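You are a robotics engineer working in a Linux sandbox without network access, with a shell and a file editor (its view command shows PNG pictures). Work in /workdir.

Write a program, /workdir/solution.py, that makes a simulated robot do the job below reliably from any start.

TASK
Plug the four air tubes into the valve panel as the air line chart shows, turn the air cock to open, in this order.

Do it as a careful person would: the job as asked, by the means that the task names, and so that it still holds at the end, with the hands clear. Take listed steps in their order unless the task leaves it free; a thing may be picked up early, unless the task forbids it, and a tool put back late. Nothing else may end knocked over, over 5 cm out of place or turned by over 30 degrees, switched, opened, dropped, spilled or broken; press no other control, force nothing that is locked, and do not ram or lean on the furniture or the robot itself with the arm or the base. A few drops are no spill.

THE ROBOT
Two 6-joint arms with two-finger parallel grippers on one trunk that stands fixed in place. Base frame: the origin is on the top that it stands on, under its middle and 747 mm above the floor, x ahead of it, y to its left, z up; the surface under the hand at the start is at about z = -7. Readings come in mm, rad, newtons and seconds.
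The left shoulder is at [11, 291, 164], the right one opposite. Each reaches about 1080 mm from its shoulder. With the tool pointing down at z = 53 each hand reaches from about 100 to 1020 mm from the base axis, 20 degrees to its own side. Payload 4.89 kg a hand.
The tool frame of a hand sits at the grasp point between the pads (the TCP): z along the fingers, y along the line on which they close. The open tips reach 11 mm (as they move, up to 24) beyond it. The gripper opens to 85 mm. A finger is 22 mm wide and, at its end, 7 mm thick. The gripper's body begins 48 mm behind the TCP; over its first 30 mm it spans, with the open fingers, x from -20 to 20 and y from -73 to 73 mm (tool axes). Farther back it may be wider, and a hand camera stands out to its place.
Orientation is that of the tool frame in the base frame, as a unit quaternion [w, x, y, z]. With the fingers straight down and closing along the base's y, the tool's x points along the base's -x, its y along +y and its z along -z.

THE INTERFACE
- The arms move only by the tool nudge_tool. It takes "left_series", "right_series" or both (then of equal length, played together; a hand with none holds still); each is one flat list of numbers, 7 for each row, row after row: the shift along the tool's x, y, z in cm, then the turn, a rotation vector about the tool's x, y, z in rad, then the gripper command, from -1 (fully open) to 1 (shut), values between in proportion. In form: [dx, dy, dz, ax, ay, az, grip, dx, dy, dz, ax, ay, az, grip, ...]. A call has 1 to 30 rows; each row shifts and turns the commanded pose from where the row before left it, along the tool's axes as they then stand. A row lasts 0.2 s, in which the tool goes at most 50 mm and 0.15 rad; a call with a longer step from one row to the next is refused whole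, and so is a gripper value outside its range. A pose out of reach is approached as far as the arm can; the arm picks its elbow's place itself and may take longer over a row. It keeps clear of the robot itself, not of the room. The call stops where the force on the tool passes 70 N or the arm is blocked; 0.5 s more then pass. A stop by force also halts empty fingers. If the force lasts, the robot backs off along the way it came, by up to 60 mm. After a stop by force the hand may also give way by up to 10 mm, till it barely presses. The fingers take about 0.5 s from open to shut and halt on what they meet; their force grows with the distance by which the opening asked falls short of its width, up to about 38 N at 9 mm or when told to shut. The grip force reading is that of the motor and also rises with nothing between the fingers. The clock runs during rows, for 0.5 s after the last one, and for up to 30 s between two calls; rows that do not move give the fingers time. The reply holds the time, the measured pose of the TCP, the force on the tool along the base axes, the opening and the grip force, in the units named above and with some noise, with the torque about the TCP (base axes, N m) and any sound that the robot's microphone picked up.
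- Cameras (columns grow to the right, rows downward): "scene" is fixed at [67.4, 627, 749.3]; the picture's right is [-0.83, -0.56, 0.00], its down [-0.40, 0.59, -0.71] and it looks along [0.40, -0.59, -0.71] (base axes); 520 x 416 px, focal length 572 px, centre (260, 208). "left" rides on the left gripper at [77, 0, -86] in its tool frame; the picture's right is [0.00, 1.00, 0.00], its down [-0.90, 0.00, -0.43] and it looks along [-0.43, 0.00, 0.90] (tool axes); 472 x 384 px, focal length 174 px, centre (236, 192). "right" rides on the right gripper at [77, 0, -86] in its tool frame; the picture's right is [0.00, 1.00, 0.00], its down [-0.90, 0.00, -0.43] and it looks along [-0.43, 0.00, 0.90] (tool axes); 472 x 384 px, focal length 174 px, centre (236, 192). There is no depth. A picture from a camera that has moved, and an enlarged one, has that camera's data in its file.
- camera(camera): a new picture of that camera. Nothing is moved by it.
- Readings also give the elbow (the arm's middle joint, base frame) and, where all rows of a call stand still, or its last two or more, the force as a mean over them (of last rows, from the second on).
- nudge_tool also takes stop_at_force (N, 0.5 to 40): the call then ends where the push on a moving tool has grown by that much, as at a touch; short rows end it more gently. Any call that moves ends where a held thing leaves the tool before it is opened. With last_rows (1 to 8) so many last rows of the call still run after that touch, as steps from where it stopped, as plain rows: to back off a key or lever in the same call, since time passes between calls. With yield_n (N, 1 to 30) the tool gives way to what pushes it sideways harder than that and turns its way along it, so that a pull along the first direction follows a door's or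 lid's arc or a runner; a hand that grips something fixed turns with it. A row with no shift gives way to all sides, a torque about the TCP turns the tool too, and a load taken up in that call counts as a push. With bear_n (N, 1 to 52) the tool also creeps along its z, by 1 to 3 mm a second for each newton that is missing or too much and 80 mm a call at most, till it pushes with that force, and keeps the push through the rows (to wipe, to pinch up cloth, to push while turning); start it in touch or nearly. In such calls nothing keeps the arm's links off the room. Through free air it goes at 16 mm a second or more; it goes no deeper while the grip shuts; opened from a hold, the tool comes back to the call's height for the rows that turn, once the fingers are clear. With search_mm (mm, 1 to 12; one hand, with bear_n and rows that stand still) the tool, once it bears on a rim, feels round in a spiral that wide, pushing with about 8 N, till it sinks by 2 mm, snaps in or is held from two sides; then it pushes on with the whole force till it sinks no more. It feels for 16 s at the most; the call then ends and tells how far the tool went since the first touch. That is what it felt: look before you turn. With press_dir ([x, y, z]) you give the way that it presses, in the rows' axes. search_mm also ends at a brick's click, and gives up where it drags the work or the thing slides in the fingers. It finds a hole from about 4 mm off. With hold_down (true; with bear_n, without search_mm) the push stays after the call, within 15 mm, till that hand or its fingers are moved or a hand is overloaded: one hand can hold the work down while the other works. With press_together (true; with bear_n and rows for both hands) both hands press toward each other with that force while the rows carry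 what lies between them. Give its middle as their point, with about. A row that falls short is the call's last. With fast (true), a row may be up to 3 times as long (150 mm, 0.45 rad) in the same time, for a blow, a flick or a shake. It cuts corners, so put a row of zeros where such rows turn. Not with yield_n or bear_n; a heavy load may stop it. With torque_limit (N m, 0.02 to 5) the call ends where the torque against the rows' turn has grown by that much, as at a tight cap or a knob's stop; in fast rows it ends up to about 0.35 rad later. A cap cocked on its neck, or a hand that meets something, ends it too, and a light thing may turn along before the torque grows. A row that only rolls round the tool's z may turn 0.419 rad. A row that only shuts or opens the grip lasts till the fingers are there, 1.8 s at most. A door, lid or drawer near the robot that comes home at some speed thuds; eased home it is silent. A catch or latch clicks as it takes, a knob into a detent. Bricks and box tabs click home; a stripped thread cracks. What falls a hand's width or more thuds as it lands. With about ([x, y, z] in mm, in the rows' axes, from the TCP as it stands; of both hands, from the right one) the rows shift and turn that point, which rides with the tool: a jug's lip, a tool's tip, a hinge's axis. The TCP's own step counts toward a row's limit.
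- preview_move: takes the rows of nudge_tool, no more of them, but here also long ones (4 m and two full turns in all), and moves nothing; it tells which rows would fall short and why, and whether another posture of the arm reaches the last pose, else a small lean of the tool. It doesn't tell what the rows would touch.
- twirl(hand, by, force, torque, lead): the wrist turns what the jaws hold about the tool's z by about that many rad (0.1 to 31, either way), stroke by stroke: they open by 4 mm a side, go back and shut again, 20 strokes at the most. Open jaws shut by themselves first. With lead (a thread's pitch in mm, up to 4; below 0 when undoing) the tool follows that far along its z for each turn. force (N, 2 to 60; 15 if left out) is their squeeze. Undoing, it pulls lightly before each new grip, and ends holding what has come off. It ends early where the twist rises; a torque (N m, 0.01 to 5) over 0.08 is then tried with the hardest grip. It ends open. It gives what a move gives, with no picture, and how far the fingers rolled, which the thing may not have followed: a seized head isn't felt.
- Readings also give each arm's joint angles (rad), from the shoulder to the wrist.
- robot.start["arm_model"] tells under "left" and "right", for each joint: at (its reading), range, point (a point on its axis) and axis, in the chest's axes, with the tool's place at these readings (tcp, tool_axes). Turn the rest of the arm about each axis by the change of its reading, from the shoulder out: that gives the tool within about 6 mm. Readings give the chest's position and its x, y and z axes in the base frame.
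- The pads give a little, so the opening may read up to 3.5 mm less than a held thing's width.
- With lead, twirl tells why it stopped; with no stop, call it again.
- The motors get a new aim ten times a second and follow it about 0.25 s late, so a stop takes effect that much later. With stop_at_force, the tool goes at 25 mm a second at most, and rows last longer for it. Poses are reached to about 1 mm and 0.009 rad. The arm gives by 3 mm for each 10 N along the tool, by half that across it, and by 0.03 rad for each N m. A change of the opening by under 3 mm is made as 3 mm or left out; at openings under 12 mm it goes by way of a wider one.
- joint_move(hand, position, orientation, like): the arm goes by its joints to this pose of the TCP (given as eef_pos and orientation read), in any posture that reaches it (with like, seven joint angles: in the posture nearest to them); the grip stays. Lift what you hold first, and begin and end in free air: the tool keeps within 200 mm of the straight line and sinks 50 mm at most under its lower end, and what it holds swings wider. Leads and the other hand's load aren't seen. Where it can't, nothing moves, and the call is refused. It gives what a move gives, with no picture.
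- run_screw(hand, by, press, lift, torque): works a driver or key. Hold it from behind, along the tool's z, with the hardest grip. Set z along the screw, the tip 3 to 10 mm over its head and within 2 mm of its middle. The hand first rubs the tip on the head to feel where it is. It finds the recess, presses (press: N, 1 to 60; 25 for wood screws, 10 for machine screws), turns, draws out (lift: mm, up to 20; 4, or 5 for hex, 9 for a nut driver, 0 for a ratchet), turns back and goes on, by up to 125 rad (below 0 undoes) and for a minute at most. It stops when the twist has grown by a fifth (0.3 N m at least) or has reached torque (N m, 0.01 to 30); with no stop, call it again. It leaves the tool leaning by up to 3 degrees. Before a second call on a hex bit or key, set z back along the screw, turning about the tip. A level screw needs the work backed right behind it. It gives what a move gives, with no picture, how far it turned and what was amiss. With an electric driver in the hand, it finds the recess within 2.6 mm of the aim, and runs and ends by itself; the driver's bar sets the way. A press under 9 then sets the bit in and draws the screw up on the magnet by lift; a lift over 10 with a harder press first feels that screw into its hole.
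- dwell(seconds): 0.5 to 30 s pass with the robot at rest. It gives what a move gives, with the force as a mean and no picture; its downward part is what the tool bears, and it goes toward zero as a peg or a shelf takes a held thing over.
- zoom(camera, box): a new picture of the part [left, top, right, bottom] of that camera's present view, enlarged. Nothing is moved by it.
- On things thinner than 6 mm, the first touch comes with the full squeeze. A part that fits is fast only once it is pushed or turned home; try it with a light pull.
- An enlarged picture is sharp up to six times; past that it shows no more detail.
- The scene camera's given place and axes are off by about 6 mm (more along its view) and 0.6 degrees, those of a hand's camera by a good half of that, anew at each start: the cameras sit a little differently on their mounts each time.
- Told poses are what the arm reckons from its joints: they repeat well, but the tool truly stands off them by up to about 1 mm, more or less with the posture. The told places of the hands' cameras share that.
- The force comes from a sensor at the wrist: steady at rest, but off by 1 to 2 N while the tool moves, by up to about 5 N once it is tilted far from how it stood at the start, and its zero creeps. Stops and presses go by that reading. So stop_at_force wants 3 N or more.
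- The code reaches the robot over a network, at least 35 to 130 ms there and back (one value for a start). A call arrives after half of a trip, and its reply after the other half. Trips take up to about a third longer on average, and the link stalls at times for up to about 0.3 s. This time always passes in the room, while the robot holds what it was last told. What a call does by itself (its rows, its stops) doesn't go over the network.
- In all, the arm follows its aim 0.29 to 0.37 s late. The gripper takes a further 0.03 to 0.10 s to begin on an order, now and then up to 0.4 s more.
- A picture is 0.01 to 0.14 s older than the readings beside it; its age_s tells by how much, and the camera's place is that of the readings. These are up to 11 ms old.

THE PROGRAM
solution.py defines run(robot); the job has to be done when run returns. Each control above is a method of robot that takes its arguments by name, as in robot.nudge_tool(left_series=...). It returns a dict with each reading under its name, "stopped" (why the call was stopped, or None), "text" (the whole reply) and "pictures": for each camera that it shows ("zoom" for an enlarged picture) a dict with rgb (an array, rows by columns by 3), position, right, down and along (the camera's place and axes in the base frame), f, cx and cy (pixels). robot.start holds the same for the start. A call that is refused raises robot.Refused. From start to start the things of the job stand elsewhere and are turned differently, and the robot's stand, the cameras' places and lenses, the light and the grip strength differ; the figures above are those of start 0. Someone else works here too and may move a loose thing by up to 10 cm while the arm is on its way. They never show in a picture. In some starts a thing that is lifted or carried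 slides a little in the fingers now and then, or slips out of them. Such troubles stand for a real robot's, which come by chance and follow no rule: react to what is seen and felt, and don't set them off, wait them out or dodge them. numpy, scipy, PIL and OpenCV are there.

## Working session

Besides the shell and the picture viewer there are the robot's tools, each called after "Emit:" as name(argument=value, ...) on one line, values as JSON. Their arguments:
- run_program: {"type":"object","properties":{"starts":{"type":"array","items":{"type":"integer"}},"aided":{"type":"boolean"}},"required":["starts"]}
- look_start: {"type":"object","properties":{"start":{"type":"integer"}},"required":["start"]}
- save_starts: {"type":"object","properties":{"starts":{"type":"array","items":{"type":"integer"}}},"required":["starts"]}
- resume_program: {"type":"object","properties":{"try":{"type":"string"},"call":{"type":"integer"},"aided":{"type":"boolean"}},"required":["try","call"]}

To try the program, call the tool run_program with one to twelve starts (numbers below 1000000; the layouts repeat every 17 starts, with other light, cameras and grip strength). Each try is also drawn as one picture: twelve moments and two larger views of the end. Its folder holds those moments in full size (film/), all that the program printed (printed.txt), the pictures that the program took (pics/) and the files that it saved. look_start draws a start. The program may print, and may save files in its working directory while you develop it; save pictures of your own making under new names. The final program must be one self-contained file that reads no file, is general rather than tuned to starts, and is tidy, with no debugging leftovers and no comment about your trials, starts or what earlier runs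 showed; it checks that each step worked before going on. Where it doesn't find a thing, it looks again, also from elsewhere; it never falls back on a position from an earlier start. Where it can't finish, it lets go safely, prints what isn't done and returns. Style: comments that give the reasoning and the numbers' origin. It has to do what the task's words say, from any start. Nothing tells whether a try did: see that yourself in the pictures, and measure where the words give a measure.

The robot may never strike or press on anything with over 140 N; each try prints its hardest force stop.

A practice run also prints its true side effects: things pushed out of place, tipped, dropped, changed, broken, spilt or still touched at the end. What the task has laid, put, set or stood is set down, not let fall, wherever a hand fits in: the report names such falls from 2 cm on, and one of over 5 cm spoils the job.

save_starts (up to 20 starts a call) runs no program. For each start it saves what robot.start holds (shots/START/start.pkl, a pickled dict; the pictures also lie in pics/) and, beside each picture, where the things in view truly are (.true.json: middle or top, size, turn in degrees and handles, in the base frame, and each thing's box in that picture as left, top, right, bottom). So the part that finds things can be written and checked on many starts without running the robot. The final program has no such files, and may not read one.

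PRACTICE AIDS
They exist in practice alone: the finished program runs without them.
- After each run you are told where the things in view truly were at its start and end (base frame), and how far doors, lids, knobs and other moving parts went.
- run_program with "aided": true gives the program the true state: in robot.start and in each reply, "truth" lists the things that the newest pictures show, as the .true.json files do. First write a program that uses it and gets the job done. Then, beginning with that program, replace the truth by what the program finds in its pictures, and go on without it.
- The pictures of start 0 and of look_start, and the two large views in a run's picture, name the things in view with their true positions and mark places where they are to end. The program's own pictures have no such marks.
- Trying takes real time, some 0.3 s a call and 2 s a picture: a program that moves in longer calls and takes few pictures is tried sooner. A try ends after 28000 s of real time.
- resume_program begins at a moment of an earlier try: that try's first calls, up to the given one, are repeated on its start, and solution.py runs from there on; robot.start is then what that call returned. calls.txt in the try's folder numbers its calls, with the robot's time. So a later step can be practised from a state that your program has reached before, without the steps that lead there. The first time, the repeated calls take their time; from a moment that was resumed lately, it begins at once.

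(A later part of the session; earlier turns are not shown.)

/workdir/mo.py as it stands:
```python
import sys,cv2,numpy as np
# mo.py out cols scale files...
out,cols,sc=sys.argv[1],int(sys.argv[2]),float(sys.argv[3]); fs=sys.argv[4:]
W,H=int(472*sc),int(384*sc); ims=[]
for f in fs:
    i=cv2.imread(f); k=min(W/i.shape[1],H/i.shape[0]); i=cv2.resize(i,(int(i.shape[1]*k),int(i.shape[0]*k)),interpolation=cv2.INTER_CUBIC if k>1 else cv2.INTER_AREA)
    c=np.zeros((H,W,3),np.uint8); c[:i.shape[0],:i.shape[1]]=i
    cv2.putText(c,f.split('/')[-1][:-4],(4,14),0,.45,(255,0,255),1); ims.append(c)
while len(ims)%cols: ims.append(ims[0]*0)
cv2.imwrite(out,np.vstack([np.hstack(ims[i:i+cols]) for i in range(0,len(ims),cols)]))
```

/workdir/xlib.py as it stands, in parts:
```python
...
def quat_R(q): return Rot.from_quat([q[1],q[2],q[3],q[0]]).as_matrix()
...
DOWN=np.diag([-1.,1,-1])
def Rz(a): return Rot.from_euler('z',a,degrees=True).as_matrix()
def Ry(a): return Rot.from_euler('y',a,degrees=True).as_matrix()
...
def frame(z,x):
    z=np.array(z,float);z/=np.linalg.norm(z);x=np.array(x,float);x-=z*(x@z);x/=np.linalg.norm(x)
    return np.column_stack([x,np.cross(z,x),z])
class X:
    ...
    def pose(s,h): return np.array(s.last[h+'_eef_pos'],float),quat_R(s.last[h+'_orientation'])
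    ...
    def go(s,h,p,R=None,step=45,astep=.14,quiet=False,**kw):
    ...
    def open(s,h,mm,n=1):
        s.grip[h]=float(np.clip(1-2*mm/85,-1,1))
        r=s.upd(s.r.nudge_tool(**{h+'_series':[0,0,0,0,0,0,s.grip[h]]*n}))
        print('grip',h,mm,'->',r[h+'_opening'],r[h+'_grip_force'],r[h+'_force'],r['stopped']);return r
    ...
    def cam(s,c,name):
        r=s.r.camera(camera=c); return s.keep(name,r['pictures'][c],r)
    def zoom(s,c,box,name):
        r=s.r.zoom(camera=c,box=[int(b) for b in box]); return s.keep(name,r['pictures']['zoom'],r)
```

View /workdir/v/a.png

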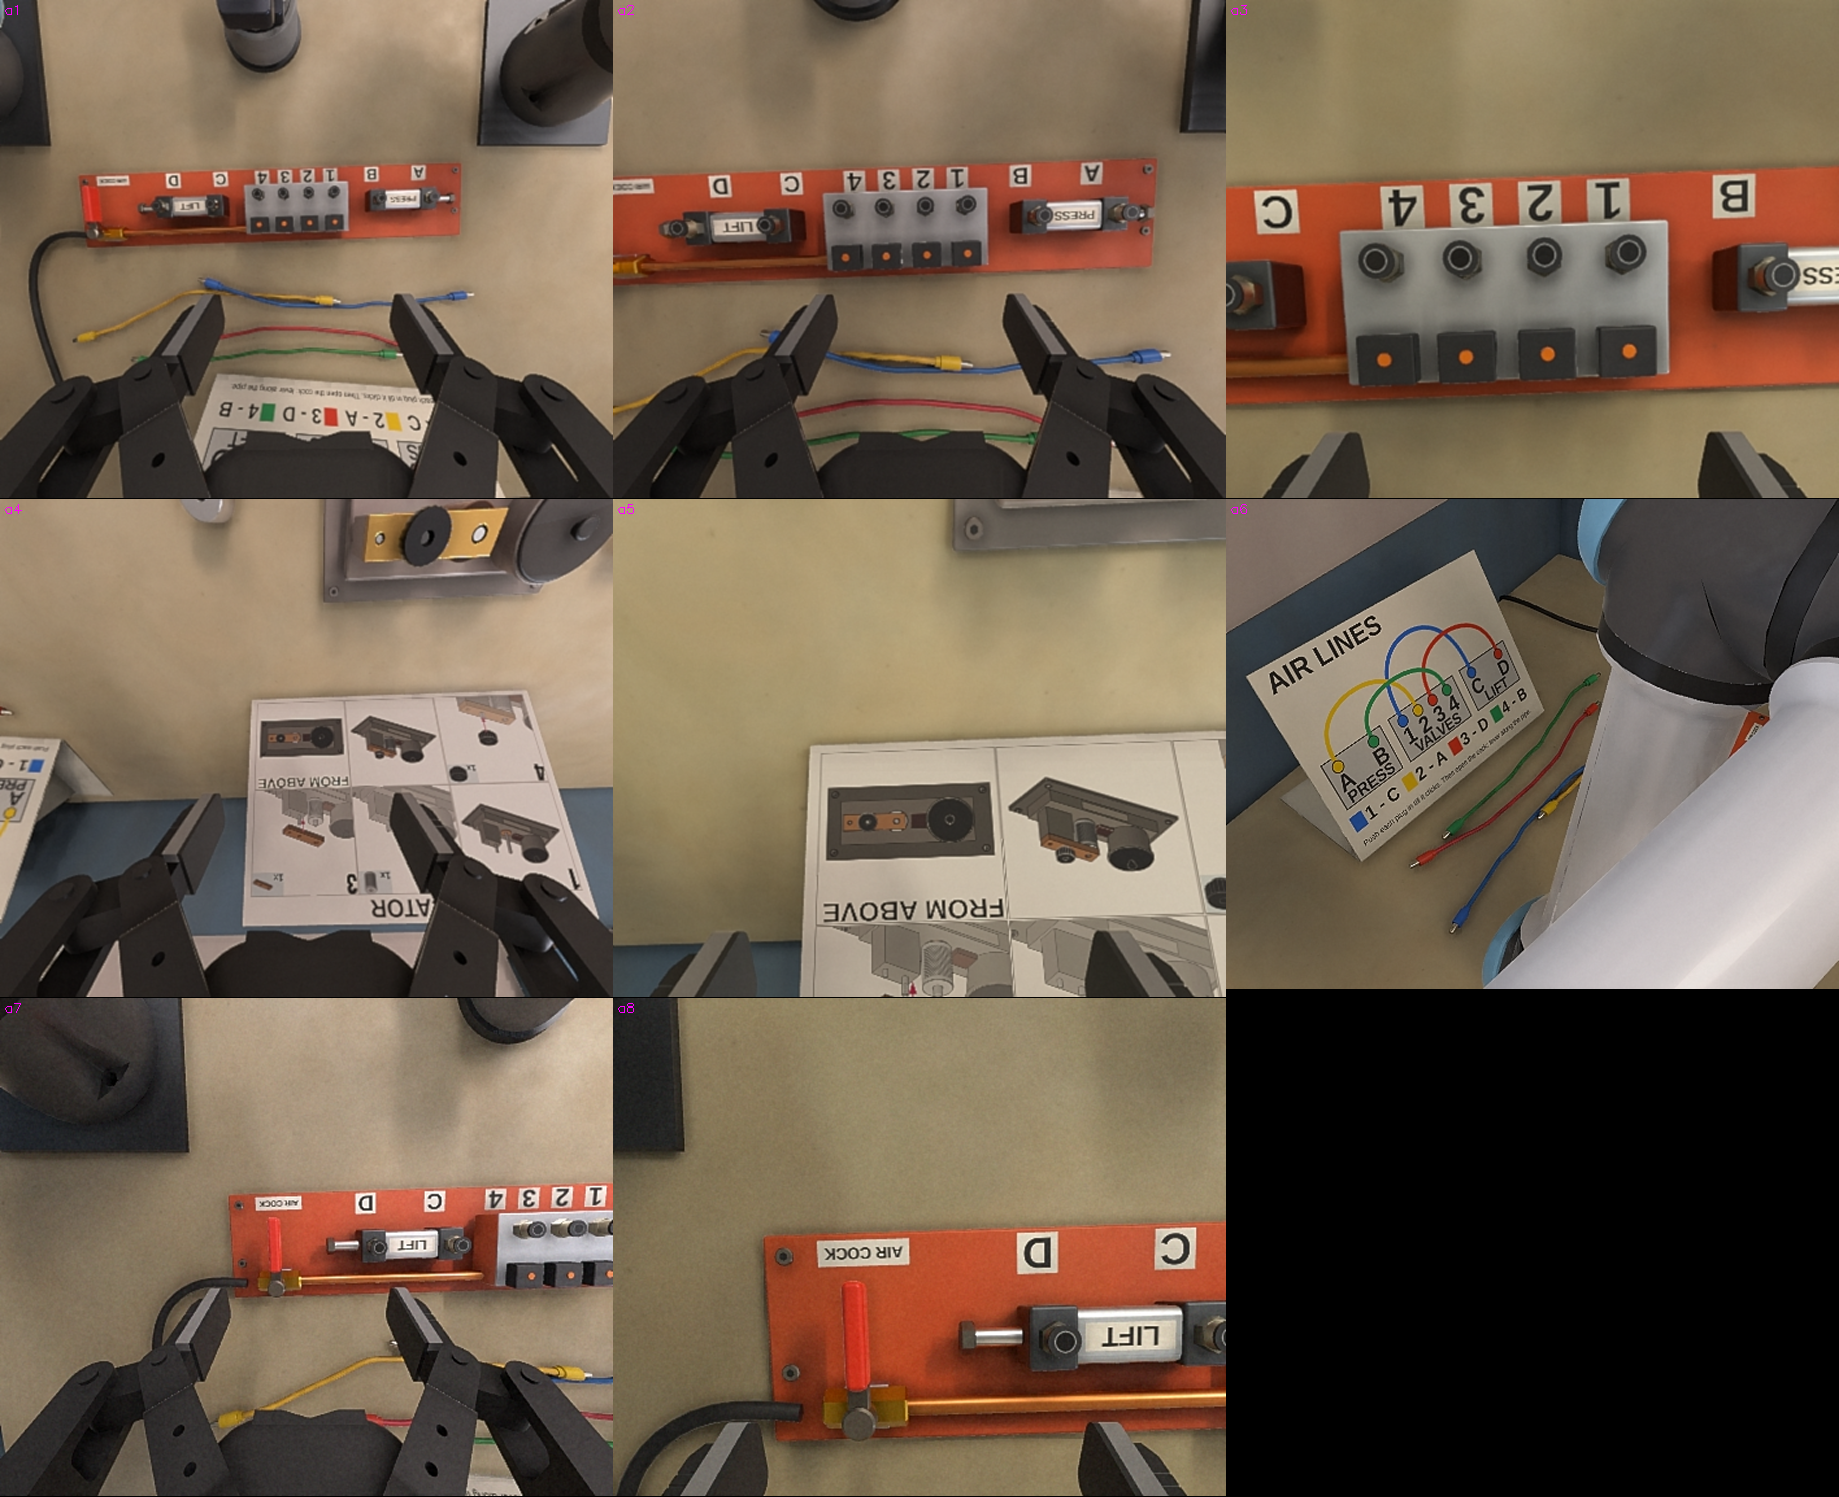

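```bash
cd /workdir; cat >> xlib.py <<'E'
def project(pic,P):
    d=np.asarray(P,float)-pic['position']; z=d@pic['along']
    return np.stack([pic['cx']+pic['f']*(d@pic['right'])/z,pic['cy']+pic['f']*(d@pic['down'])/z],-1)
def campic(x,h):
    p,R=x.pose(h)
    return dict(position=p+R@[77,0,-86],right=R@[0,1,0],down=R@[-.9028,0,-.43],along=R@[-.43,0,.9028],f=174.5,cx=236,cy=192)
def zoom_at(x,h,P,k,name):
    u,v=project(campic(x,h),P); w,hh=236/k,192/k
    u=np.clip(u,w,472-w);v=np.clip(v,hh,384-hh)
    return x.zoom(h,[u-w,v-hh,u+w,v+hh],name)
def look(x,h,C,T,xdir):
    # camera at C looking at T
    a=np.array(T,float)-C;a/=np.linalg.norm(a)
    up=np.array(xdir,float);up-=a*(up@a);up/=np.linalg.norm(up)
    z=.9028*a+.43*up; xx=.9028*up-.43*a
    R=frame(z,xx); return x.go(h,np.array(C)-R@[77,0,-86],R)
E
cat > e2.py <<'E'
def run(robot):
    x=X(robot)
    x.go('left',[350,100,250],DOWN)
    n=np.array([-.13,.99,0]);n/=np.linalg.norm(n); dn=np.array([0,0,-1.])
    R=frame(n+dn,n-dn)
    P=np.array([392,307,-1.])
    x.go('left',P+[0,0,150],DOWN@Rz(90))
    x.go('left',P+[0,0,150],R)
    x.open('left',35)
    x.go('left',P+[0,0,60]-n*20,R)
    x.cam('left','b1'); zoom_at(x,'left',P,6,'b2')
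    x.go('left',P+[0,0,35]-n*9,R)
    r=x.go('left',P+[0,0,10]-n*9,R,step=2,stop_at_force=5); print(r['text'])
    p,_=x.pose('left'); x.go('left',p+[0,0,2],R)
    x.cam('left','b3'); zoom_at(x,'left',P,4,'b4')
    x.open('left',0)
    zoom_at(x,'left',P,4,'b5')
    x.go('left',P+[0,-30,120],R)
    x.cam('left','b6');zoom_at(x,'left',x.pose('left')[0]+R@[0,0,20],4,'b7')
    R2=frame(-n+dn,n+dn)
    x.go('left',P+[0,-80,120],R2)
    x.cam('left','b8');zoom_at(x,'left',x.pose('left')[0]+R2@[0,0,20],4,'b9')
    r=x.cam('scene','c1')
    x.go('right',[330,-100,200],DOWN@Rz(-90))
    look(x,'right',[380,-20,160],[392,220,100],[0,0,1])
    x.cam('right','c2');zoom_at(x,'right',x.pose('left')[0]+R2@[0,0,20],4,'c3')
    print(x.last['truth'])
E
cat xlib.py e2.py > solution.py
```

```text
(no output)
```

Emit:
run_program(starts=[0], aided=true)

```text
start 0: the program ran to its end; ended at 29 s after 25 calls; force stops 0; side effects: blue tube a is still touched; picture: runs/004_start0/film.png
truly, at the start (base frame, mm): blue air tube middle [402.0, 107.0, -2.0]; blue air plug middle [392.0, 307.0, -1.0], turned 7.0 degrees; blue air plug middle [370.0, -90.0, 0.0], turned -177.0 degrees; yellow air tube middle [404.0, -102.0, -3.0]; yellow air plug middle [399.0, 96.0, -1.0], turned -147.0 degrees; yellow air plug middle [457.0, -292.0, -1.0], turned 18.0 degrees; red air tube middle [457.0, 65.0, -3.0]; red air plug middle [491.0, 262.0, -1.0], turned 162.0 degrees; red air plug middle [458.0, -134.0, -1.0], turned -6.0 degrees; green air tube middle [492.0, -2.0, -3.0]; green air plug middle [490.0, 199.0, -1.0], turned 175.0 degrees; green air plug middle [498.0, -202.0, -1.0], turned -8.0 degrees; air cock middle [263.0, -228.0, 37.0], turned to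 0.0 degrees (shut 0.0, open 90.0); air line chart middle [630.0, 104.0, 118.0], turned -95.0 degrees
truly, at the end (base frame, mm): blue air tube middle [393.0, 75.0, 126.0]; blue air plug middle [393.0, 208.0, 108.0], turned -73.0 degrees; blue air plug middle [373.0, -73.0, 8.0], turned -113.0 degrees; yellow air tube middle [404.0, -102.0, -3.0]; yellow air plug middle [399.0, 96.0, -1.0], turned -166.0 degrees; yellow air plug middle [457.0, -292.0, -1.0], turned 19.0 degrees; red air tube middle [457.0, 65.0, -3.0]; red air plug middle [491.0, 262.0, -1.0], turned 162.0 degrees; red air plug middle [458.0, -134.0, -1.0], turned -6.0 degrees; green air tube middle [492.0, -2.0, -3.0]; green air plug middle [490.0, 199.0, -1.0], turned 175.0 degrees; green air plug middle [498.0, -202.0, -1.0], turned -8.0 degrees; air cock middle [263.0, -228.0, 37.0], turned to -0.0 degrees (shut 0.0, open 90.0); air line chart middle [630.0, 104.0, 118.0], turned -95.0 degrees
truly, parts that move: air cock turns from 0 (shut) to 90 (open) degrees: 0 at the start, 0 to 0 on the way, -0 at the end
545, -0.161, 0.0, 2.1, 1.937, 1.569, -1.028]
STOP stopped in row 16 (right hand): the arm was blocked (forearm on something outside); the commanded pose is now the measured one
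t=28.5 go right [385.   79.4 101.6] err [-23.3 -76.1  55.5] 71.9 F [-0.8, -0.8, 3.1] J [0.707, 0.628, 0.0, 2.524, 4.489, 1.604, -2.292]
[{'name': 'blue air tube', 'centre': [393.0, 75.0, 126.0], 'corners': [[393.0, 208.0, 128.0], [377.0, -60.0, 22.0], [377.0, -60.0, 22.0], [393.0, 208.0, 128.0]], 'top_z': 184.0}, {'name': 'blue air plug', 'centre': [393.0, 208.0, 108.0], 'size': [13.0, 13.0, 39.0], 'yaw': -73.0, 'tilt': 1, 'foot_top_z': [89.0, 128.0]}, {'name': 'blue air plug', 'centre': [373.0, -73.0, 8.0], 'size': [13.0, 13.0, 39.0], 'yaw': -113.0, 'tilt': 43, 'foot_top_z': [-11.0, 27.0]}, {'name': 'yellow air tube', 'centre': [404.0, -102.0, -3.0], 'corners': [[397.0, 76.0, -1.0], [397.0, 76.0, -1.0], [452.0, -273.0, -1.0], [452.0, -273.0, -1.0]], 'top_z': 0.0}, {'name': 'yellow air plug', 'centre': [399.0, 96.0, -1.0], 'size': [13.0, 13.0, 39.0], 'yaw': -166.0, 'tilt': 90, 'foot_top_z': [-8.0, 6.0]}, {'name': 'yellow air plug', 'centre': [457.0, -292.0, -1.0], 'size': [13.0, 13.0, 39.0], 'yaw': 19.0, 'tilt': 90, 'foot_top_z': [-8.0, 6.0]}, {'name': 'red air tube', 'centre': [457.0, 65.0, -3.0], 'corners': [[485.0, 243.0, -1.0], [459.0, -115.0, -1.0], [459.0, -115.0, -1.0], [485.0, 243.0, -1.0]], 'top_z': -1.0}, {'name': 'red air plug', 'centre': [491.0, 262.0, -1.0], 'size': [13.0, 13.0, 39.0], 'yaw': 162.0, 'tilt': 90, 'foot_top_z': [-8.0, 7.0]}, {'name': 'red air plug', 'centre': [458.0, -134.0, -1.0], 'size': [13.0, 13.0, 39.0], 'yaw': -6.0, 'tilt': 90, 'foot_top_z': [-9.0, 7.0]}, {'name': 'green air tube', 'centre': [492.0, -2.0, -3.0], 'corners': [[489.0, 180.0, -1.0], [489.0, 180.0, -1.0], [501.0, -182.0, -1.0], [501.0, -182.0, -1.0]], 'top_z': -1.0}, {'name': 'green air plug', 'centre': [490.0, 199.0, -1.0], 'size': [13.0, 13.0, 39.0], 'yaw': 175.0, 'tilt': 90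, 'foot_top_z': [-8.0, 6.0]}, {'name': 'green air plug', 'centre': [498.0, -202.0, -1.0], 'size': [13.0, 13.0, 39.0], 'yaw': -8.0, 'tilt': 90, 'foot_top_z': [-8.0, 6.0]}, {'name': 'air cock', 'centre': [263.0, -228.0, 37.0], 'handles': [[249.0, -229.0, 37.0]], 'moves': 'turns', 'axis': [0.0, 0.0, 1.0], 'pivot': [291.0, -228.0, 37.0], 'now': -0.0, 'shut_open': [0.0, 90.0]}, {'name': 'air line chart', 'centre': [630.0, 104.0, 118.0], 'size': [396.0, 182.0, 250.0], 'yaw': -95.0, 'tilt': 0, 'foot_top_z': [-7.0, 243.0]}]
```

```bash
cd /workdir; d=$(ls -d runs/* | tail -1); python mo.py v/a.png 4 1.0 $d/[bc][1-9].png
```

```text
(no output)
```

View /workdir/v/a.png

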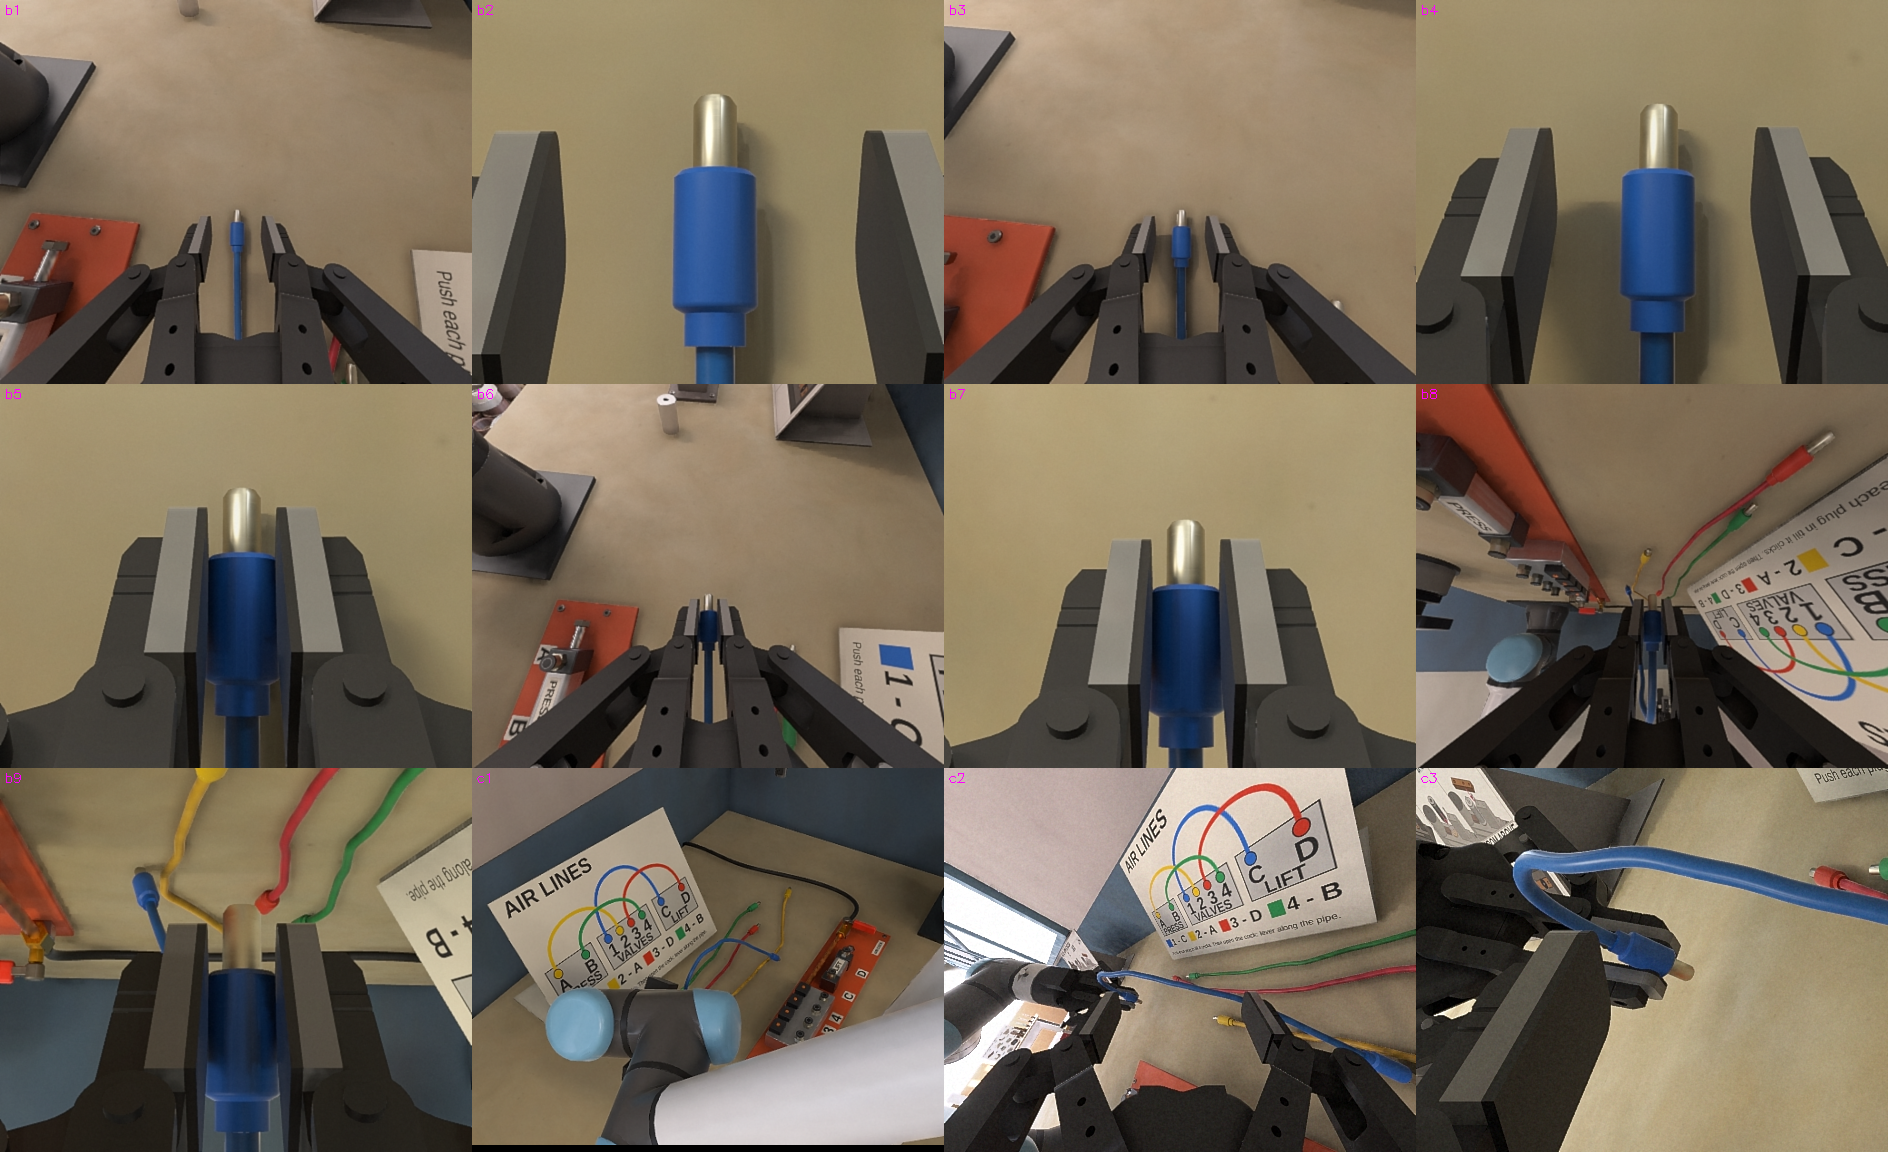

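```bash
cd /workdir; cut -c1-260 runs/004_start0/printed.txt | head -50; cat runs/004_start0/calls.txt | tr '\n' ';'
```

```text
t=1.5 go left [350. 100. 250.] err [-0.3 -0.3 -0.3] 0.3 F [-0.1, 0.2, -0.2] J [0.52, -0.169, 0.0, 1.976, 1.81, 1.571, 0.522]
t=4.7 go left [392. 307. 149.] err [-1.   0.1  0. ] 0.2 F [0.4, 0.0, -0.4] J [-0.065, -0.298, 0.0, 2.344, 2.042, 1.571, -1.632]
t=6.6 go left [392. 307. 149.] err [ 1.2  0.6 -0.1] 0.2 F [0.2, 0.0, 0.4] J [0.372, 0.052, 0.0, 2.131, 1.735, 2.241, -0.911]
grip left 35 -> 35.5 0.0 [0.2, 0.0, 0.2] None
t=9.2 go left [394.6 287.2  59. ] err [-0.4  0.   0.2] 0.2 F [0.5, 0.2, 0.3] J [0.414, 0.253, 0.0, 2.187, 1.962, 2.224, -0.862]
t=10.4 go left [393.2 298.1  34. ] err [-0.2  0.   0.4] 0.1 F [0.3, -0.2, 0.1] J [0.393, 0.297, 0.0, 2.231, 2.065, 2.232, -0.888]
STOP stopped in row 11 (left hand): the force on the tool changed by as much as was asked; the commanded pose now lies on the row's line, as far along as the tool got
t=13.2 go left [393.2 298.1   9. ] err [-0.1 -0.2  7.9] 0.1 F [0.8, 0.1, 1.0] J [0.393, 0.34, 0.0, 2.241, 2.119, 2.232, -0.888]
time_s: 13.2
left_eef_pos: [393.1, 297.9, 16.9]
left_orientation: [-0.288, 0.61, 0.694, 0.253]
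left_force: [0.8, 0.1, 1.0]
left_torque: [-0.07, 0.07, 0.06]
left_opening: 35.5
left_grip_force: 0.1
left_joint angles: [0.393, 0.34, 0.0, 2.241, 2.119, 2.232, -0.888]
left_elbow: [188.0, 359.1, 565.0]
right_eef_pos: [501.8, -320.3, 291.5]
right_orientation: [0.0, -0.001, 1.0, 0.0]
right_force: [-0.1, 0.0, -0.1]
right_torque: [0.0, -0.01, 0.0]
right_opening: 85.2
right_grip_force: 0.0
right_joint angles: [-0.079, -0.133, 0.0, 1.834, 1.703, 1.571, -0.079]
right_elbow: [4.9, -409.0, 585.1]
left joints allow a turn about the tool's z of: [2.094, -3.84]
chest position: [-0.1, 0.0, 164.1]
chest axes: [[1.0, 0.0, 0.0], [0.0, 1.0, 0.0], [0.0, 0.0, 1.0]]
stopped in row 11 (left hand): the force on the tool changed by as much as was asked; the commanded pose now lies on the row's line, as far along as the tool got
t=14.1 go left [393.1 297.9  18.9] err [0.3 0.  0.2] 0.6 F [0.0, 0.3, 0.5] J [0.387, 0.335, 0.0, 2.234, 2.103, 2.224, -0.888]
grip left 0 -> 13.3 37.9 [0.2, 0.1, 0.1] None
t=17.1 go left [392. 277. 119.] err [-0.8  0.4  0.7] 0.4 F [0.4, 0.0, -0.2] J [0.436, 0.138, 0.0, 2.115, 1.766, 2.211, -0.838]
t=20.5 go left [392. 227. 119.] err [-0.5  0.  -0.8] 0.4 F [0.1, 0.3, -1.2] J [-0.372, -0.26, 0.0, 2.564, 2.07, 0.813, -1.899]
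t=24.0 go right [ 330. -100.  200.] err [-0.1  0.5  0. ] 0.2 F [-0.1, -0.2, 0.3] J [0.545, -0.161, 0.0, 2.1, 1.937, 1.569, -1.028]
STOP stopped in row 16 (right hand): the arm was blocked (forearm on something outside); the commanded pose is now the measured one
t=28.5 go right [385.   79.4 101.6] err [-23.3 -76.1  55.5] 71.9 F [-0.8, -0.8, 3.1] J [0.707, 0.628, 0.0, 2.524, 4.489, 1.604, -2.292]
[{'name': 'blue air tube', 'centre': [393.0, 75.0, 126.0], 'corners': [[393.0, 208.0, 128.0], [377.0, -60.0, 22.0], [377.0, -60.0, 22.0], [393.0, 208.0, 128.0]], 'top_z': 184.0}, {'name': 'blue air plug', 'centre': [393.0, 208.0, 108.0], 'size': [13.0, 13.0, 3
1 1.5 s nudge_tool;2 4.7 s nudge_tool;3 6.6 s nudge_tool;4 7.9 s nudge_tool;5 9.2 s nudge_tool;6 9.4 s camera;7 9.5 s zoom;8 10.4 s nudge_tool;9 13.2 s nudge_tool;10 14.1 s nudge_tool;11 14.2 s camera;12 14.4 s zoom;13 15.7 s nudge_tool;14 15.8 s zoom;15 17.1 s nudge_tool;16 17.3 s camera;17 17.4 s zoom;18 20.5 s nudge_tool;19 20.6 s camera;20 20.8 s zoom;21 20.9 s camera;22 24.0 s nudge_tool;23 28.5 s nudge_tool;24 28.8 s camera;25 28.9 s zoom;
```

View /workdir/runs/004_start0/film.png

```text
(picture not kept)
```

```bash
cd /workdir; cat > kin_test.py <<'E'
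import pickle,numpy as np
from xlib import *
for s in range(17):
    S=pickle.load(open(f'shots/{s}/start.pkl','rb'))
    for h in('left','right'):
        m=S['arm_model'][h];P=np.array(m['point']);A=np.array(m['axis']);v=A[1]
        W=P[5]+A[5]*((P[6]-P[5])@A[5])
        if s<4: print(s,h,P[0],'lat',np.round((P[[1,3,4,5]]-P[0])@v,1),'len',np.round([np.linalg.norm(np.cross(P[3]-P[1],v)),np.linalg.norm(np.cross(P[4]-P[3],v)),np.linalg.norm(W-P[5]),np.linalg.norm(W-P[6]),np.linalg.norm(W-m['tcp'])],1),S['chest position'])
    print(P[0],S['chest position'],end=' ')
E
python kin_test.py
cat > e3.py <<'E'
def topview(x,h,T,yaw,d,name,k=3,tilt=25.5):
    R=Rz(yaw)@DOWN@Ry(tilt); a=R@[-.43,0,.9028]
    x.go(h,np.array(T)-a*d-R@[77,0,-86],R); zoom_at(x,h,T,k,name)
def run(robot):
    x=X(robot)
    M=np.array([245,55,45.])
    x.go('left',[350,100,250],DOWN)
    topview(x,'left',M,0,190,'d1',3)
    topview(x,'left',M,-60,190,'d2',3)
    topview(x,'left',M,-120,190,'d3',3)
    topview(x,'left',M,-170,190,'d4',3)
    topview(x,'left',M,-170,190,'d5',3,tilt=45)
    R=Rz(-170)@DOWN@Ry(45)
    x.go('left',M+[25,0,70],R); x.cam('left','d6'); zoom_at(x,'left',M,4,'d7'); zoom_at(x,'left',M+[0,130,0],4,'d8');zoom_at(x,'left',M+[0,-140,0],4,'d9')
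    x.go('left',M+[25,0,170],R)
    topview(x,'left',M+[0,140,0],-90,190,'e1',3)
    topview(x,'left',M+[0,140,0],0,190,'e2',3)
    topview(x,'left',M+[0,-140,0],0,190,'e3',3)
    topview(x,'left',M+[0,-140,0],-90,190,'e4',3)
    topview(x,'left',[270,-228,37],-90,190,'e5',3)
    topview(x,'left',[270,-228,37],-90,190,'e6',3,tilt=55)
    x.go('left',[350,100,250],DOWN)
    x.go('left',[300,100,300],DOWN@Ry(50)); x.cam('left','e7')
E
cat xlib.py e3.py > solution.py
```

```text
0 left [ 60. 420.   0.] lat [-138.    -7.    -7.1 -134. ] len [425.  392.  100.1  99.9 242. ] [-0.1, 0.0, 164.1]
0 right [  60. -420.    0.] lat [138.   7.   7. 134.] len [425. 392. 100. 100. 242.] [-0.1, 0.0, 164.1]
[  60. -420.    0.] [-0.1, 0.0, 164.1] 1 left [ 60. 420.   0.] lat [-138.   -7.   -7. -134.] len [425.  392.  100.  100.  242.1] [0.0, -0.0, 164.0]
1 right [  60. -420.    0.] lat [138.   7.   7. 134.] len [425. 392. 100. 100. 242.] [0.0, -0.0, 164.0]
[  60. -420.    0.] [0.0, -0.0, 164.0] 2 left [ 60. 420.   0.] lat [-138.   -7.   -7. -134.] len [425.  392.  100.  100.  242.1] [-0.0, 0.0, 164.0]
2 right [  60. -420.    0.] lat [138.   7.   7. 134.] len [425.1 392.  100.  100.1 242.1] [-0.0, 0.0, 164.0]
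[  60. -420.    0.] [-0.0, 0.0, 164.0] 3 left [ 60. 420.   0.] lat [-138.   -7.   -7. -134.] len [425. 392. 100. 100. 242.] [-0.0, 0.1, 164.1]
3 right [  60. -420.    0.] lat [138.   7.   7. 134.] len [425. 392. 100. 100. 242.] [-0.0, 0.1, 164.1]
[  60. -420.    0.] [-0.0, 0.1, 164.1] [  60. -420.    0.] [-0.0, 0.0, 164.1] [  60. -420.    0.] [0.1, -0.2, 164.0] [  60. -420.    0.] [-0.0, -0.1, 164.1] [  60. -420.    0.] [-0.1, -0.1, 164.1] [  60. -420.    0.] [0.1, -0.1, 164.0] [  60. -420.    0.] [0.0, -0.1, 164.0] [  60. -420.    0.] [-0.1, 0.1, 163.9] [  60. -420.    0.] [-0.1, -0.1, 164.0] [  60. -420.    0.] [-0.0, 0.1, 163.9] [  60. -420.    0.] [-0.1, 0.0, 164.1] [  60. -420.    0.] [-0.0, 0.0, 164.0] [  60. -420.    0.] [0.2, -0.2, 163.8] [  60. -420.    0.] [0.1, -0.0, 164.2] 
```

Emit:
run_program(starts=[0])

```text
start 0: the program ran to its end; ended at 36 s after 32 calls; force stops 0; side effects: none; picture: runs/005_start0/film.png
truly, at the start (base frame, mm): blue air tube middle [402.0, 107.0, -2.0]; blue air plug middle [392.0, 307.0, -1.0], turned 7.0 degrees; blue air plug middle [370.0, -90.0, 0.0], turned -177.0 degrees; yellow air tube middle [404.0, -102.0, -3.0]; yellow air plug middle [399.0, 96.0, -1.0], turned -147.0 degrees; yellow air plug middle [457.0, -292.0, -1.0], turned 18.0 degrees; red air tube middle [457.0, 65.0, -3.0]; red air plug middle [491.0, 262.0, -1.0], turned 162.0 degrees; red air plug middle [458.0, -134.0, -1.0], turned -6.0 degrees; green air tube middle [492.0, -2.0, -3.0]; green air plug middle [490.0, 199.0, -1.0], turned 175.0 degrees; green air plug middle [498.0, -202.0, -1.0], turned -8.0 degrees; air cock middle [263.0, -228.0, 37.0], turned to 0.0 degrees (shut 0.0, open 90.0); air line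 chart middle [630.0, 104.0, 118.0], turned -95.0 degrees
truly, at the end (base frame, mm): blue air tube middle [402.0, 107.0, -2.0]; blue air plug middle [392.0, 307.0, -1.0], turned 7.0 degrees; blue air plug middle [370.0, -90.0, 0.0], turned -177.0 degrees; yellow air tube middle [404.0, -102.0, -3.0]; yellow air plug middle [399.0, 96.0, -1.0], turned -147.0 degrees; yellow air plug middle [457.0, -292.0, -1.0], turned 18.0 degrees; red air tube middle [457.0, 65.0, -3.0]; red air plug middle [491.0, 262.0, -1.0], turned 162.0 degrees; red air plug middle [458.0, -134.0, -1.0], turned -6.0 degrees; green air tube middle [492.0, -2.0, -3.0]; green air plug middle [490.0, 199.0, -1.0], turned 175.0 degrees; green air plug middle [498.0, -202.0, -1.0], turned -8.0 degrees; air cock middle [263.0, -228.0, 37.0], turned to 0.0 degrees (shut 0.0, open 90.0); air line chart middle [630.0, 104.0, 118.0], turned -95.0 degrees
truly, parts that move: air cock turns from 0 (shut) to 90 (open) degrees: 0 at the start, 0 to 0 on the way, 0 at the end
t=1.5 go left [350. 100. 250.] err [-0.2 -0.5 -0.3] 0.3 F [0.0, 0.5, -0.5] J [0.52, -0.169, 0.0, 1.976, 1.81, 1.571, 0.522]
t=3.0 go left [277.6  55.  124.2] err [-0.7  0.3  0.9] 0.3 F [0.5, 1.3, 0.0] J [0.569, 0.098, 0.0, 2.028, 1.742, 1.337, 0.522]
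t=5.7 go left [261.3  26.8 124.2] err [ 0.1  0.1 -0.1] 0.3 F [0.6, 0.8, -0.3] J [0.84, 0.234, 0.0, 1.852, 1.644, 1.66, -0.183]
t=8.1 go left [228.7  26.8 124.2] err [-0.2  0.3 -0.1] 0.1 F [-0.1, 0.4, 0.3] J [1.061, 0.133, 0.0, 2.03, 1.922, 1.948, -0.988]
t=10.4 go left [212.9  49.3 124.2] err [ 0.7 -0.5  0.2] 0.3 F [-0.5, -0.7, -0.2] J [1.089, -0.058, 0.0, 2.353, 2.438, 1.99, -1.908]
t=11.8 go left [188.7  45.1 108.8] err [3.1 0.9 1.4] 2.7 F [-0.4, -1.5, -0.1] J [1.304, 0.087, 0.0, 2.384, 2.557, 2.307, -1.693]
t=13.1 go left [270.  55. 115.] err [ 0.3 -0.3  0.3] 0.5 F [-1.1, -1.1, 0.6] J [1.119, 0.134, 0.0, 2.407, 2.796, 2.314, -1.948]
t=14.9 go left [270.  55. 215.] err [-0.9  0.7  0.3] 0.3 F [-1.2, -0.7, -1.2] J [1.122, -0.103, 0.0, 2.292, 2.456, 2.32, -1.95]
t=17.9 go left [245.  162.4 124.2] err [ 1.2 -0.5 -0.3] 0.2 F [0.1, -0.4, 0.3] J [0.763, -0.091, 0.0, 2.239, 1.827, 1.89, -0.754]
t=21.2 go left [277.6 195.  124.2] err [-0.1  0.2  0.3] 0.1 F [-0.2, 0.8, -0.5] J [0.264, -0.138, 0.0, 2.246, 1.676, 1.461, 0.239]
t=23.7 go left [277.6 -85.  124.2] err [-0.9  0.   0.3] 0.3 F [0.4, 1.6, 0.0] J [0.778, 0.346, 0.0, 1.726, 1.749, 1.264, 0.731]
t=27.0 go left [ 245.  -117.6  124.2] err [0.2 0.3 0.7] 0.4 F [1.0, 0.9, -0.1] J [1.087, 0.494, 0.0, 1.485, 1.581, 1.77, -0.449]
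t=28.8 go left [ 270.  -260.6  116.2] err [-0.1 -0.1 -0.3] 0.5 F [-0.8, 0.8, 0.2] J [1.145, 0.862, 0.0, 0.878, 1.333, 1.754, -0.382]
t=30.1 go left [ 270.  -295.4   89.9] err [-0.7 23.9 18.3] 20.4 F [0.1, 0.3, 0.1] J [1.166, 1.047, 0.0, 0.562, 1.045, 1.798, -0.335]
t=33.4 go left [350. 100. 250.] err [ 1.6 -0.1 -0.2] 0.4 F [0.1, 0.3, 0.1] J [0.513, -0.164, 0.0, 1.97, 1.803, 1.566, 0.515]
t=35.5 go left [300. 100. 300.] err [ 0.2 -0.5  0.5] 0.4 F [1.4, 1.6, -0.3] J [0.393, 0.141, 0.0, 1.569, 0.88, 1.278, 0.264]
```

```bash
cd /workdir; d=$(ls -d runs/* | tail -1); python mo.py v/a.png 4 1.0 $d/[de][1-9].png
```

```text
(no output)
```

View /workdir/v/a.png

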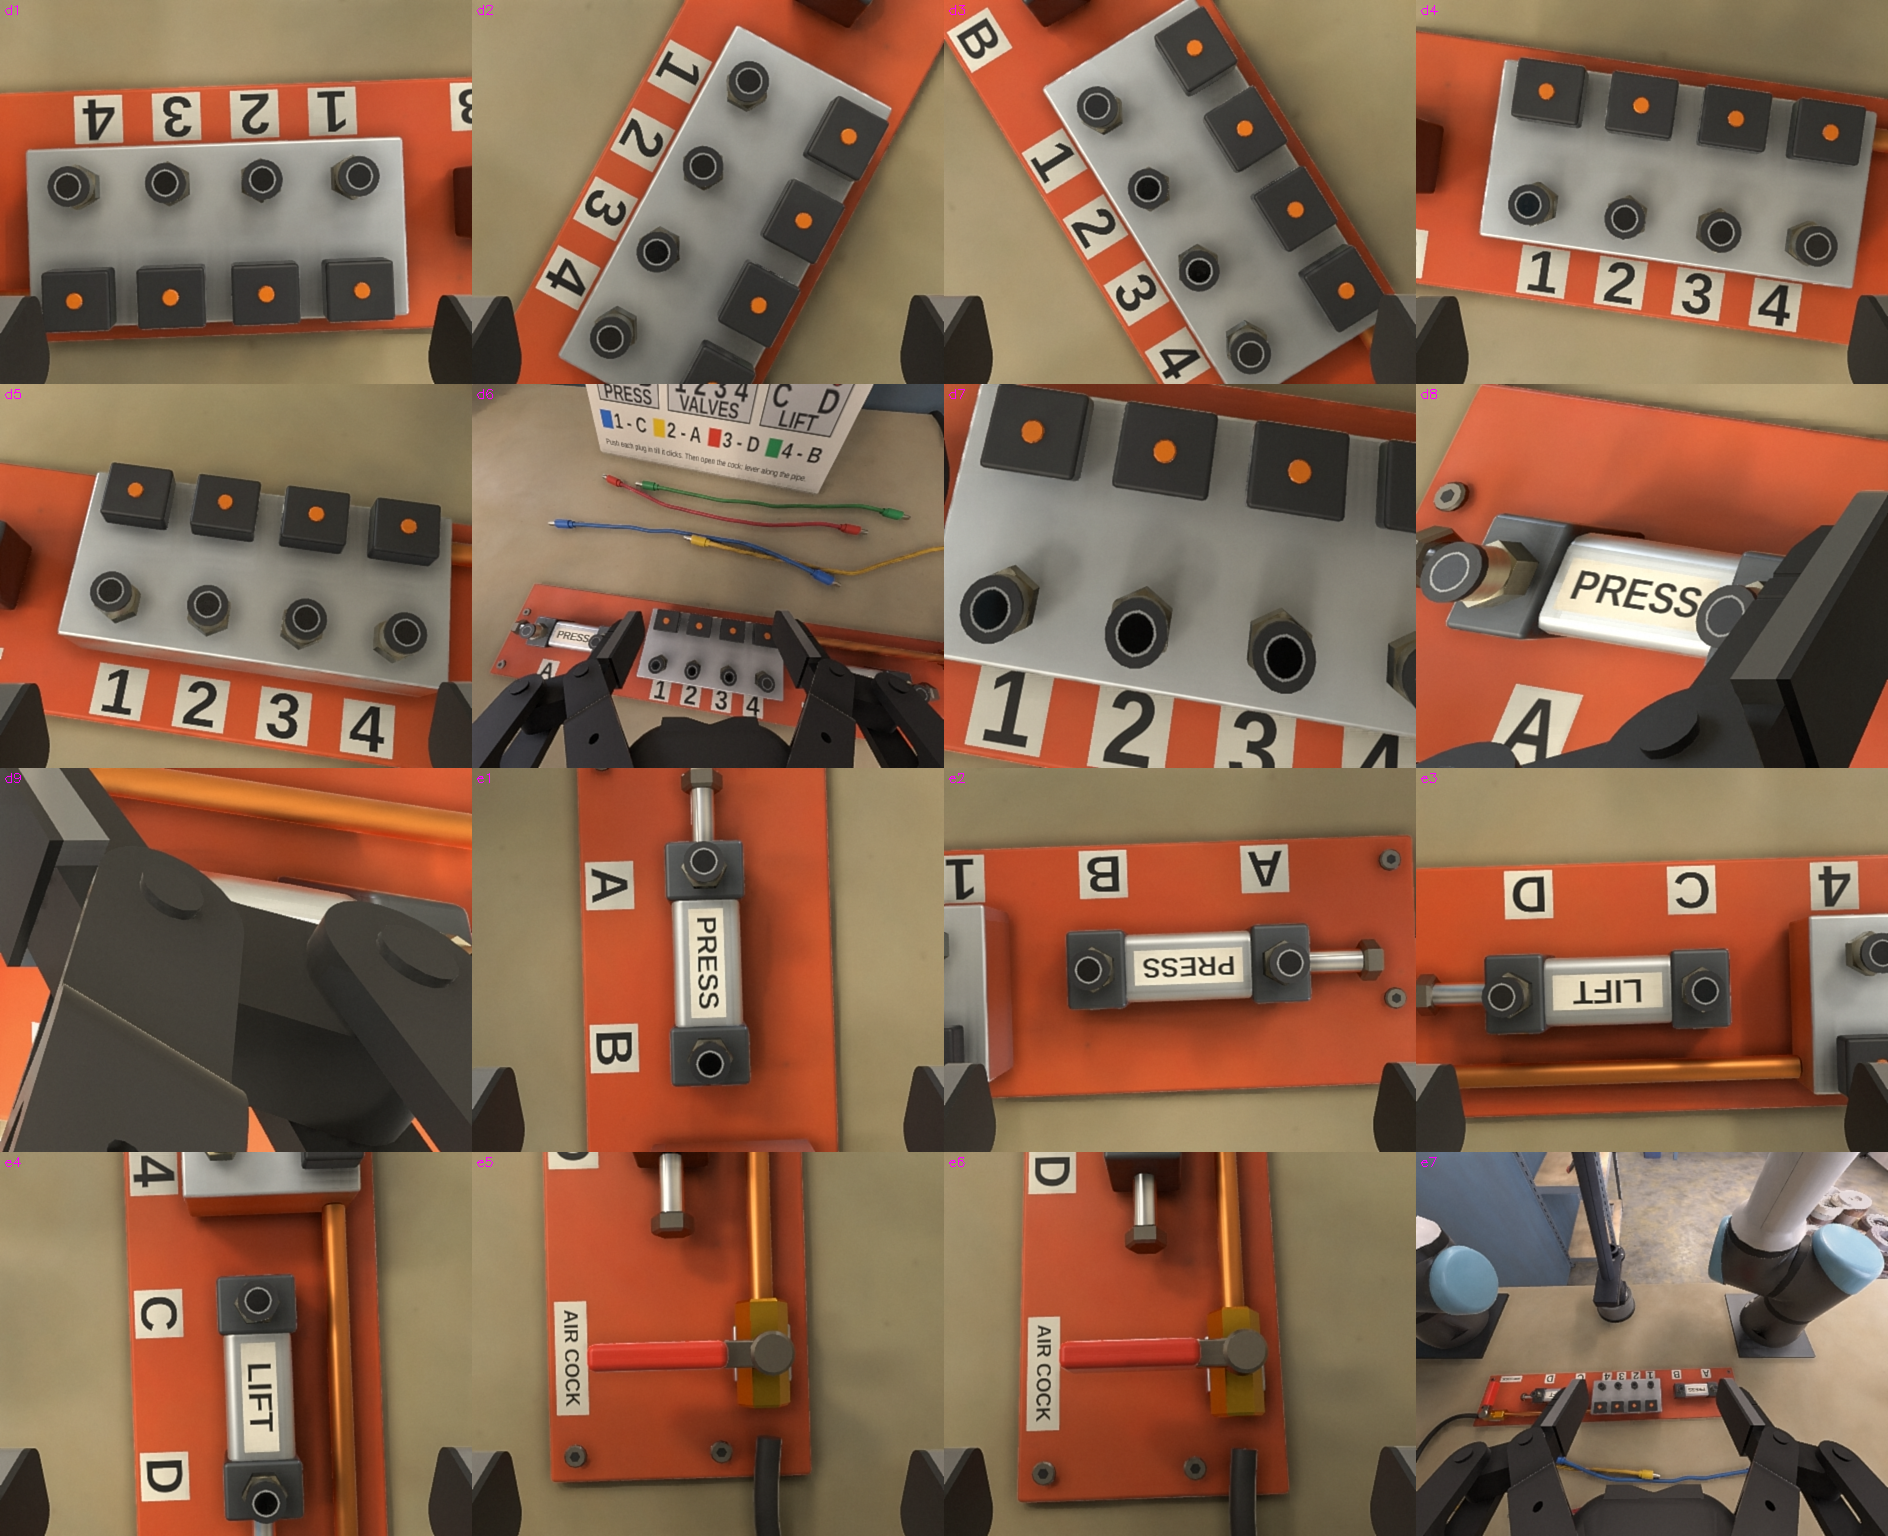

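```bash
cd /workdir; ls; ls runs; cat > tri1.py <<'E'
import pickle,numpy as np,cv2
from xlib import *
from scipy.optimize import least_squares
from scipy.ndimage import map_coordinates,gaussian_filter
d='runs/005_start0/'
seeds={'d1':{'4':(67,186),'3':(166,183),'2':(262,179),'1':(358,176)},
'd2':{'1':(277,80),'2':(231,166),'3':(185,251),'4':(138,338)},
'd3':{'1':(153,106),'2':(204,188),'3':(254,271),'4':(306,354)},
'd4':{'1':(112,204),'2':(208,218),'3':(305,232),'4':(400,246)},
'd5':{'1':(112,206),'2':(208,220),'3':(305,234),'4':(406,248)},
'e1':{'A':(231,93),'B':(238,295)},'e2':{'B':(143,202),'A':(346,195)},'e3':{'D':(85,228),'C':(289,222)},'e4':{'C':(258,147),'D':(265,351)}}
obs=[]
for n,S in seeds.items():
    p=pickle.load(open(d+n+'.pkl','rb')); g=p['rgb'].astype(float).mean(2)
    for k,(u,v) in S.items():
        c=np.array([u,v],float)
        for it in range(3):
            a=np.linspace(0,2*np.pi,48,endpoint=False); r=np.arange(9,17,.1)
            V=map_coordinates(g,[c[1]+np.outer(np.sin(a),r),c[0]+np.outer(np.cos(a),r)],order=3)
            rr=r[V.argmax(1)]; pts=c+np.c_[np.cos(a),np.sin(a)]*rr[:,None]
            (cx,cy),(w,h),_=cv2.fitEllipse(pts.astype(np.float32)); c=np.array([cx,cy])
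        obs.append((n,k,c,max(w,h),p))
names='AB1234CD'
def cam(p,x):
    R=quat_R(p['reply']['left_orientation']); D=Rot.from_rotvec(R@x[3:6]/100).as_matrix()
    return dict(p,position=p['position']+R@x[:3],right=D@p['right'],down=D@p['down'],along=D@p['along'])
for off in (0,.5):
  def res(x):
    return np.concatenate([project(cam(p,x),x[6:].reshape(8,3)[names.index(k)])-c-off for n,k,c,w,p in obs]+[x[:3]/3*.5,x[3:6]/.6*.5])
  r=least_squares(res,np.r_[np.zeros(6),np.tile([245,55,45.],8)])
  print(off,np.round(r.x[:6],2),np.round(r.fun[:-6].std(),2)); P=r.x[6:].reshape(8,3); print(np.round(P,1))
print(np.round(r.fun[:-6].reshape(-1,2),1).tolist())
print([round(w*((P[names.index(k)]-cam(p,r.x)['position'])@p['along'])/p['f'],2) for n,k,c,w,p in obs])
u=(P[0]-P[7]);u/=np.linalg.norm(u);v=np.cross(u,[0,0,1]); c=P[2:6].mean(0)
print(np.round(np.c_[(P-c)@v,(P-c)@u,P[:,2]],1), np.round([(np.array([291,-228,37])-c)@v,(np.array([291,-228,37])-c)@u],1),u)
p=obs[0][4]; R=quat_R(p['reply']['left_orientation']) ; print({k:v for k,v in p['reply'].items() if k!='text'})
E
python tri1.py
```

```text
e1.py
e2.py
e3.py
kin_test.py
mo.py
mont.py
pics
runs
shots
solution.py
start0
truths.py
v
xlib.py
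002_start1
003_start0
004_start0
005_start0Traceback (most recent call last):
  File "/workdir/tri1.py", line 30, in <module>
    r=least_squares(res,np.r_[np.zeros(6),np.tile([245,55,45.],8)])
    return func(*args, **kwargs)
    vector_fun = VectorFunction(
        fun_wrapped,
    ...<6 lines>...
        workers=workers
    )
    self._update_fun()
    ~~~~~~~~~~~~~~~~^^
    self.f = self.fun_wrapped(xp_copy(self.x))
             ~~~~~~~~~~~~~~~~^^^^^^^^^^^^^^^^^
    return np.atleast_1d(self.fun(x))
                         ~~~~~~~~^^^
    return self.f(x, *self.args, **self.kwargs)
           ~~~~~~^^^^^^^^^^^^^^^^^^^^^^^^^^^^^^
  File "/workdir/tri1.py", line 29, in res
    return np.concatenate([project(cam(p,x),x[6:].reshape(8,3)[names.index(k)])-c-off for n,k,c,w,p in obs]+[x[:3]/3*.5,x[3:6]/.6*.5])
                                   ~~~^^^^^
  File "/workdir/tri1.py", line 25, in cam
    R=quat_R(p['reply']['left_orientation']); D=Rot.from_rotvec(R@x[3:6]/100).as_matrix()
             ~~~~~~~~~~^^^^^^^^^^^^^^^^^^^^
KeyError: 'left_orientation'
```

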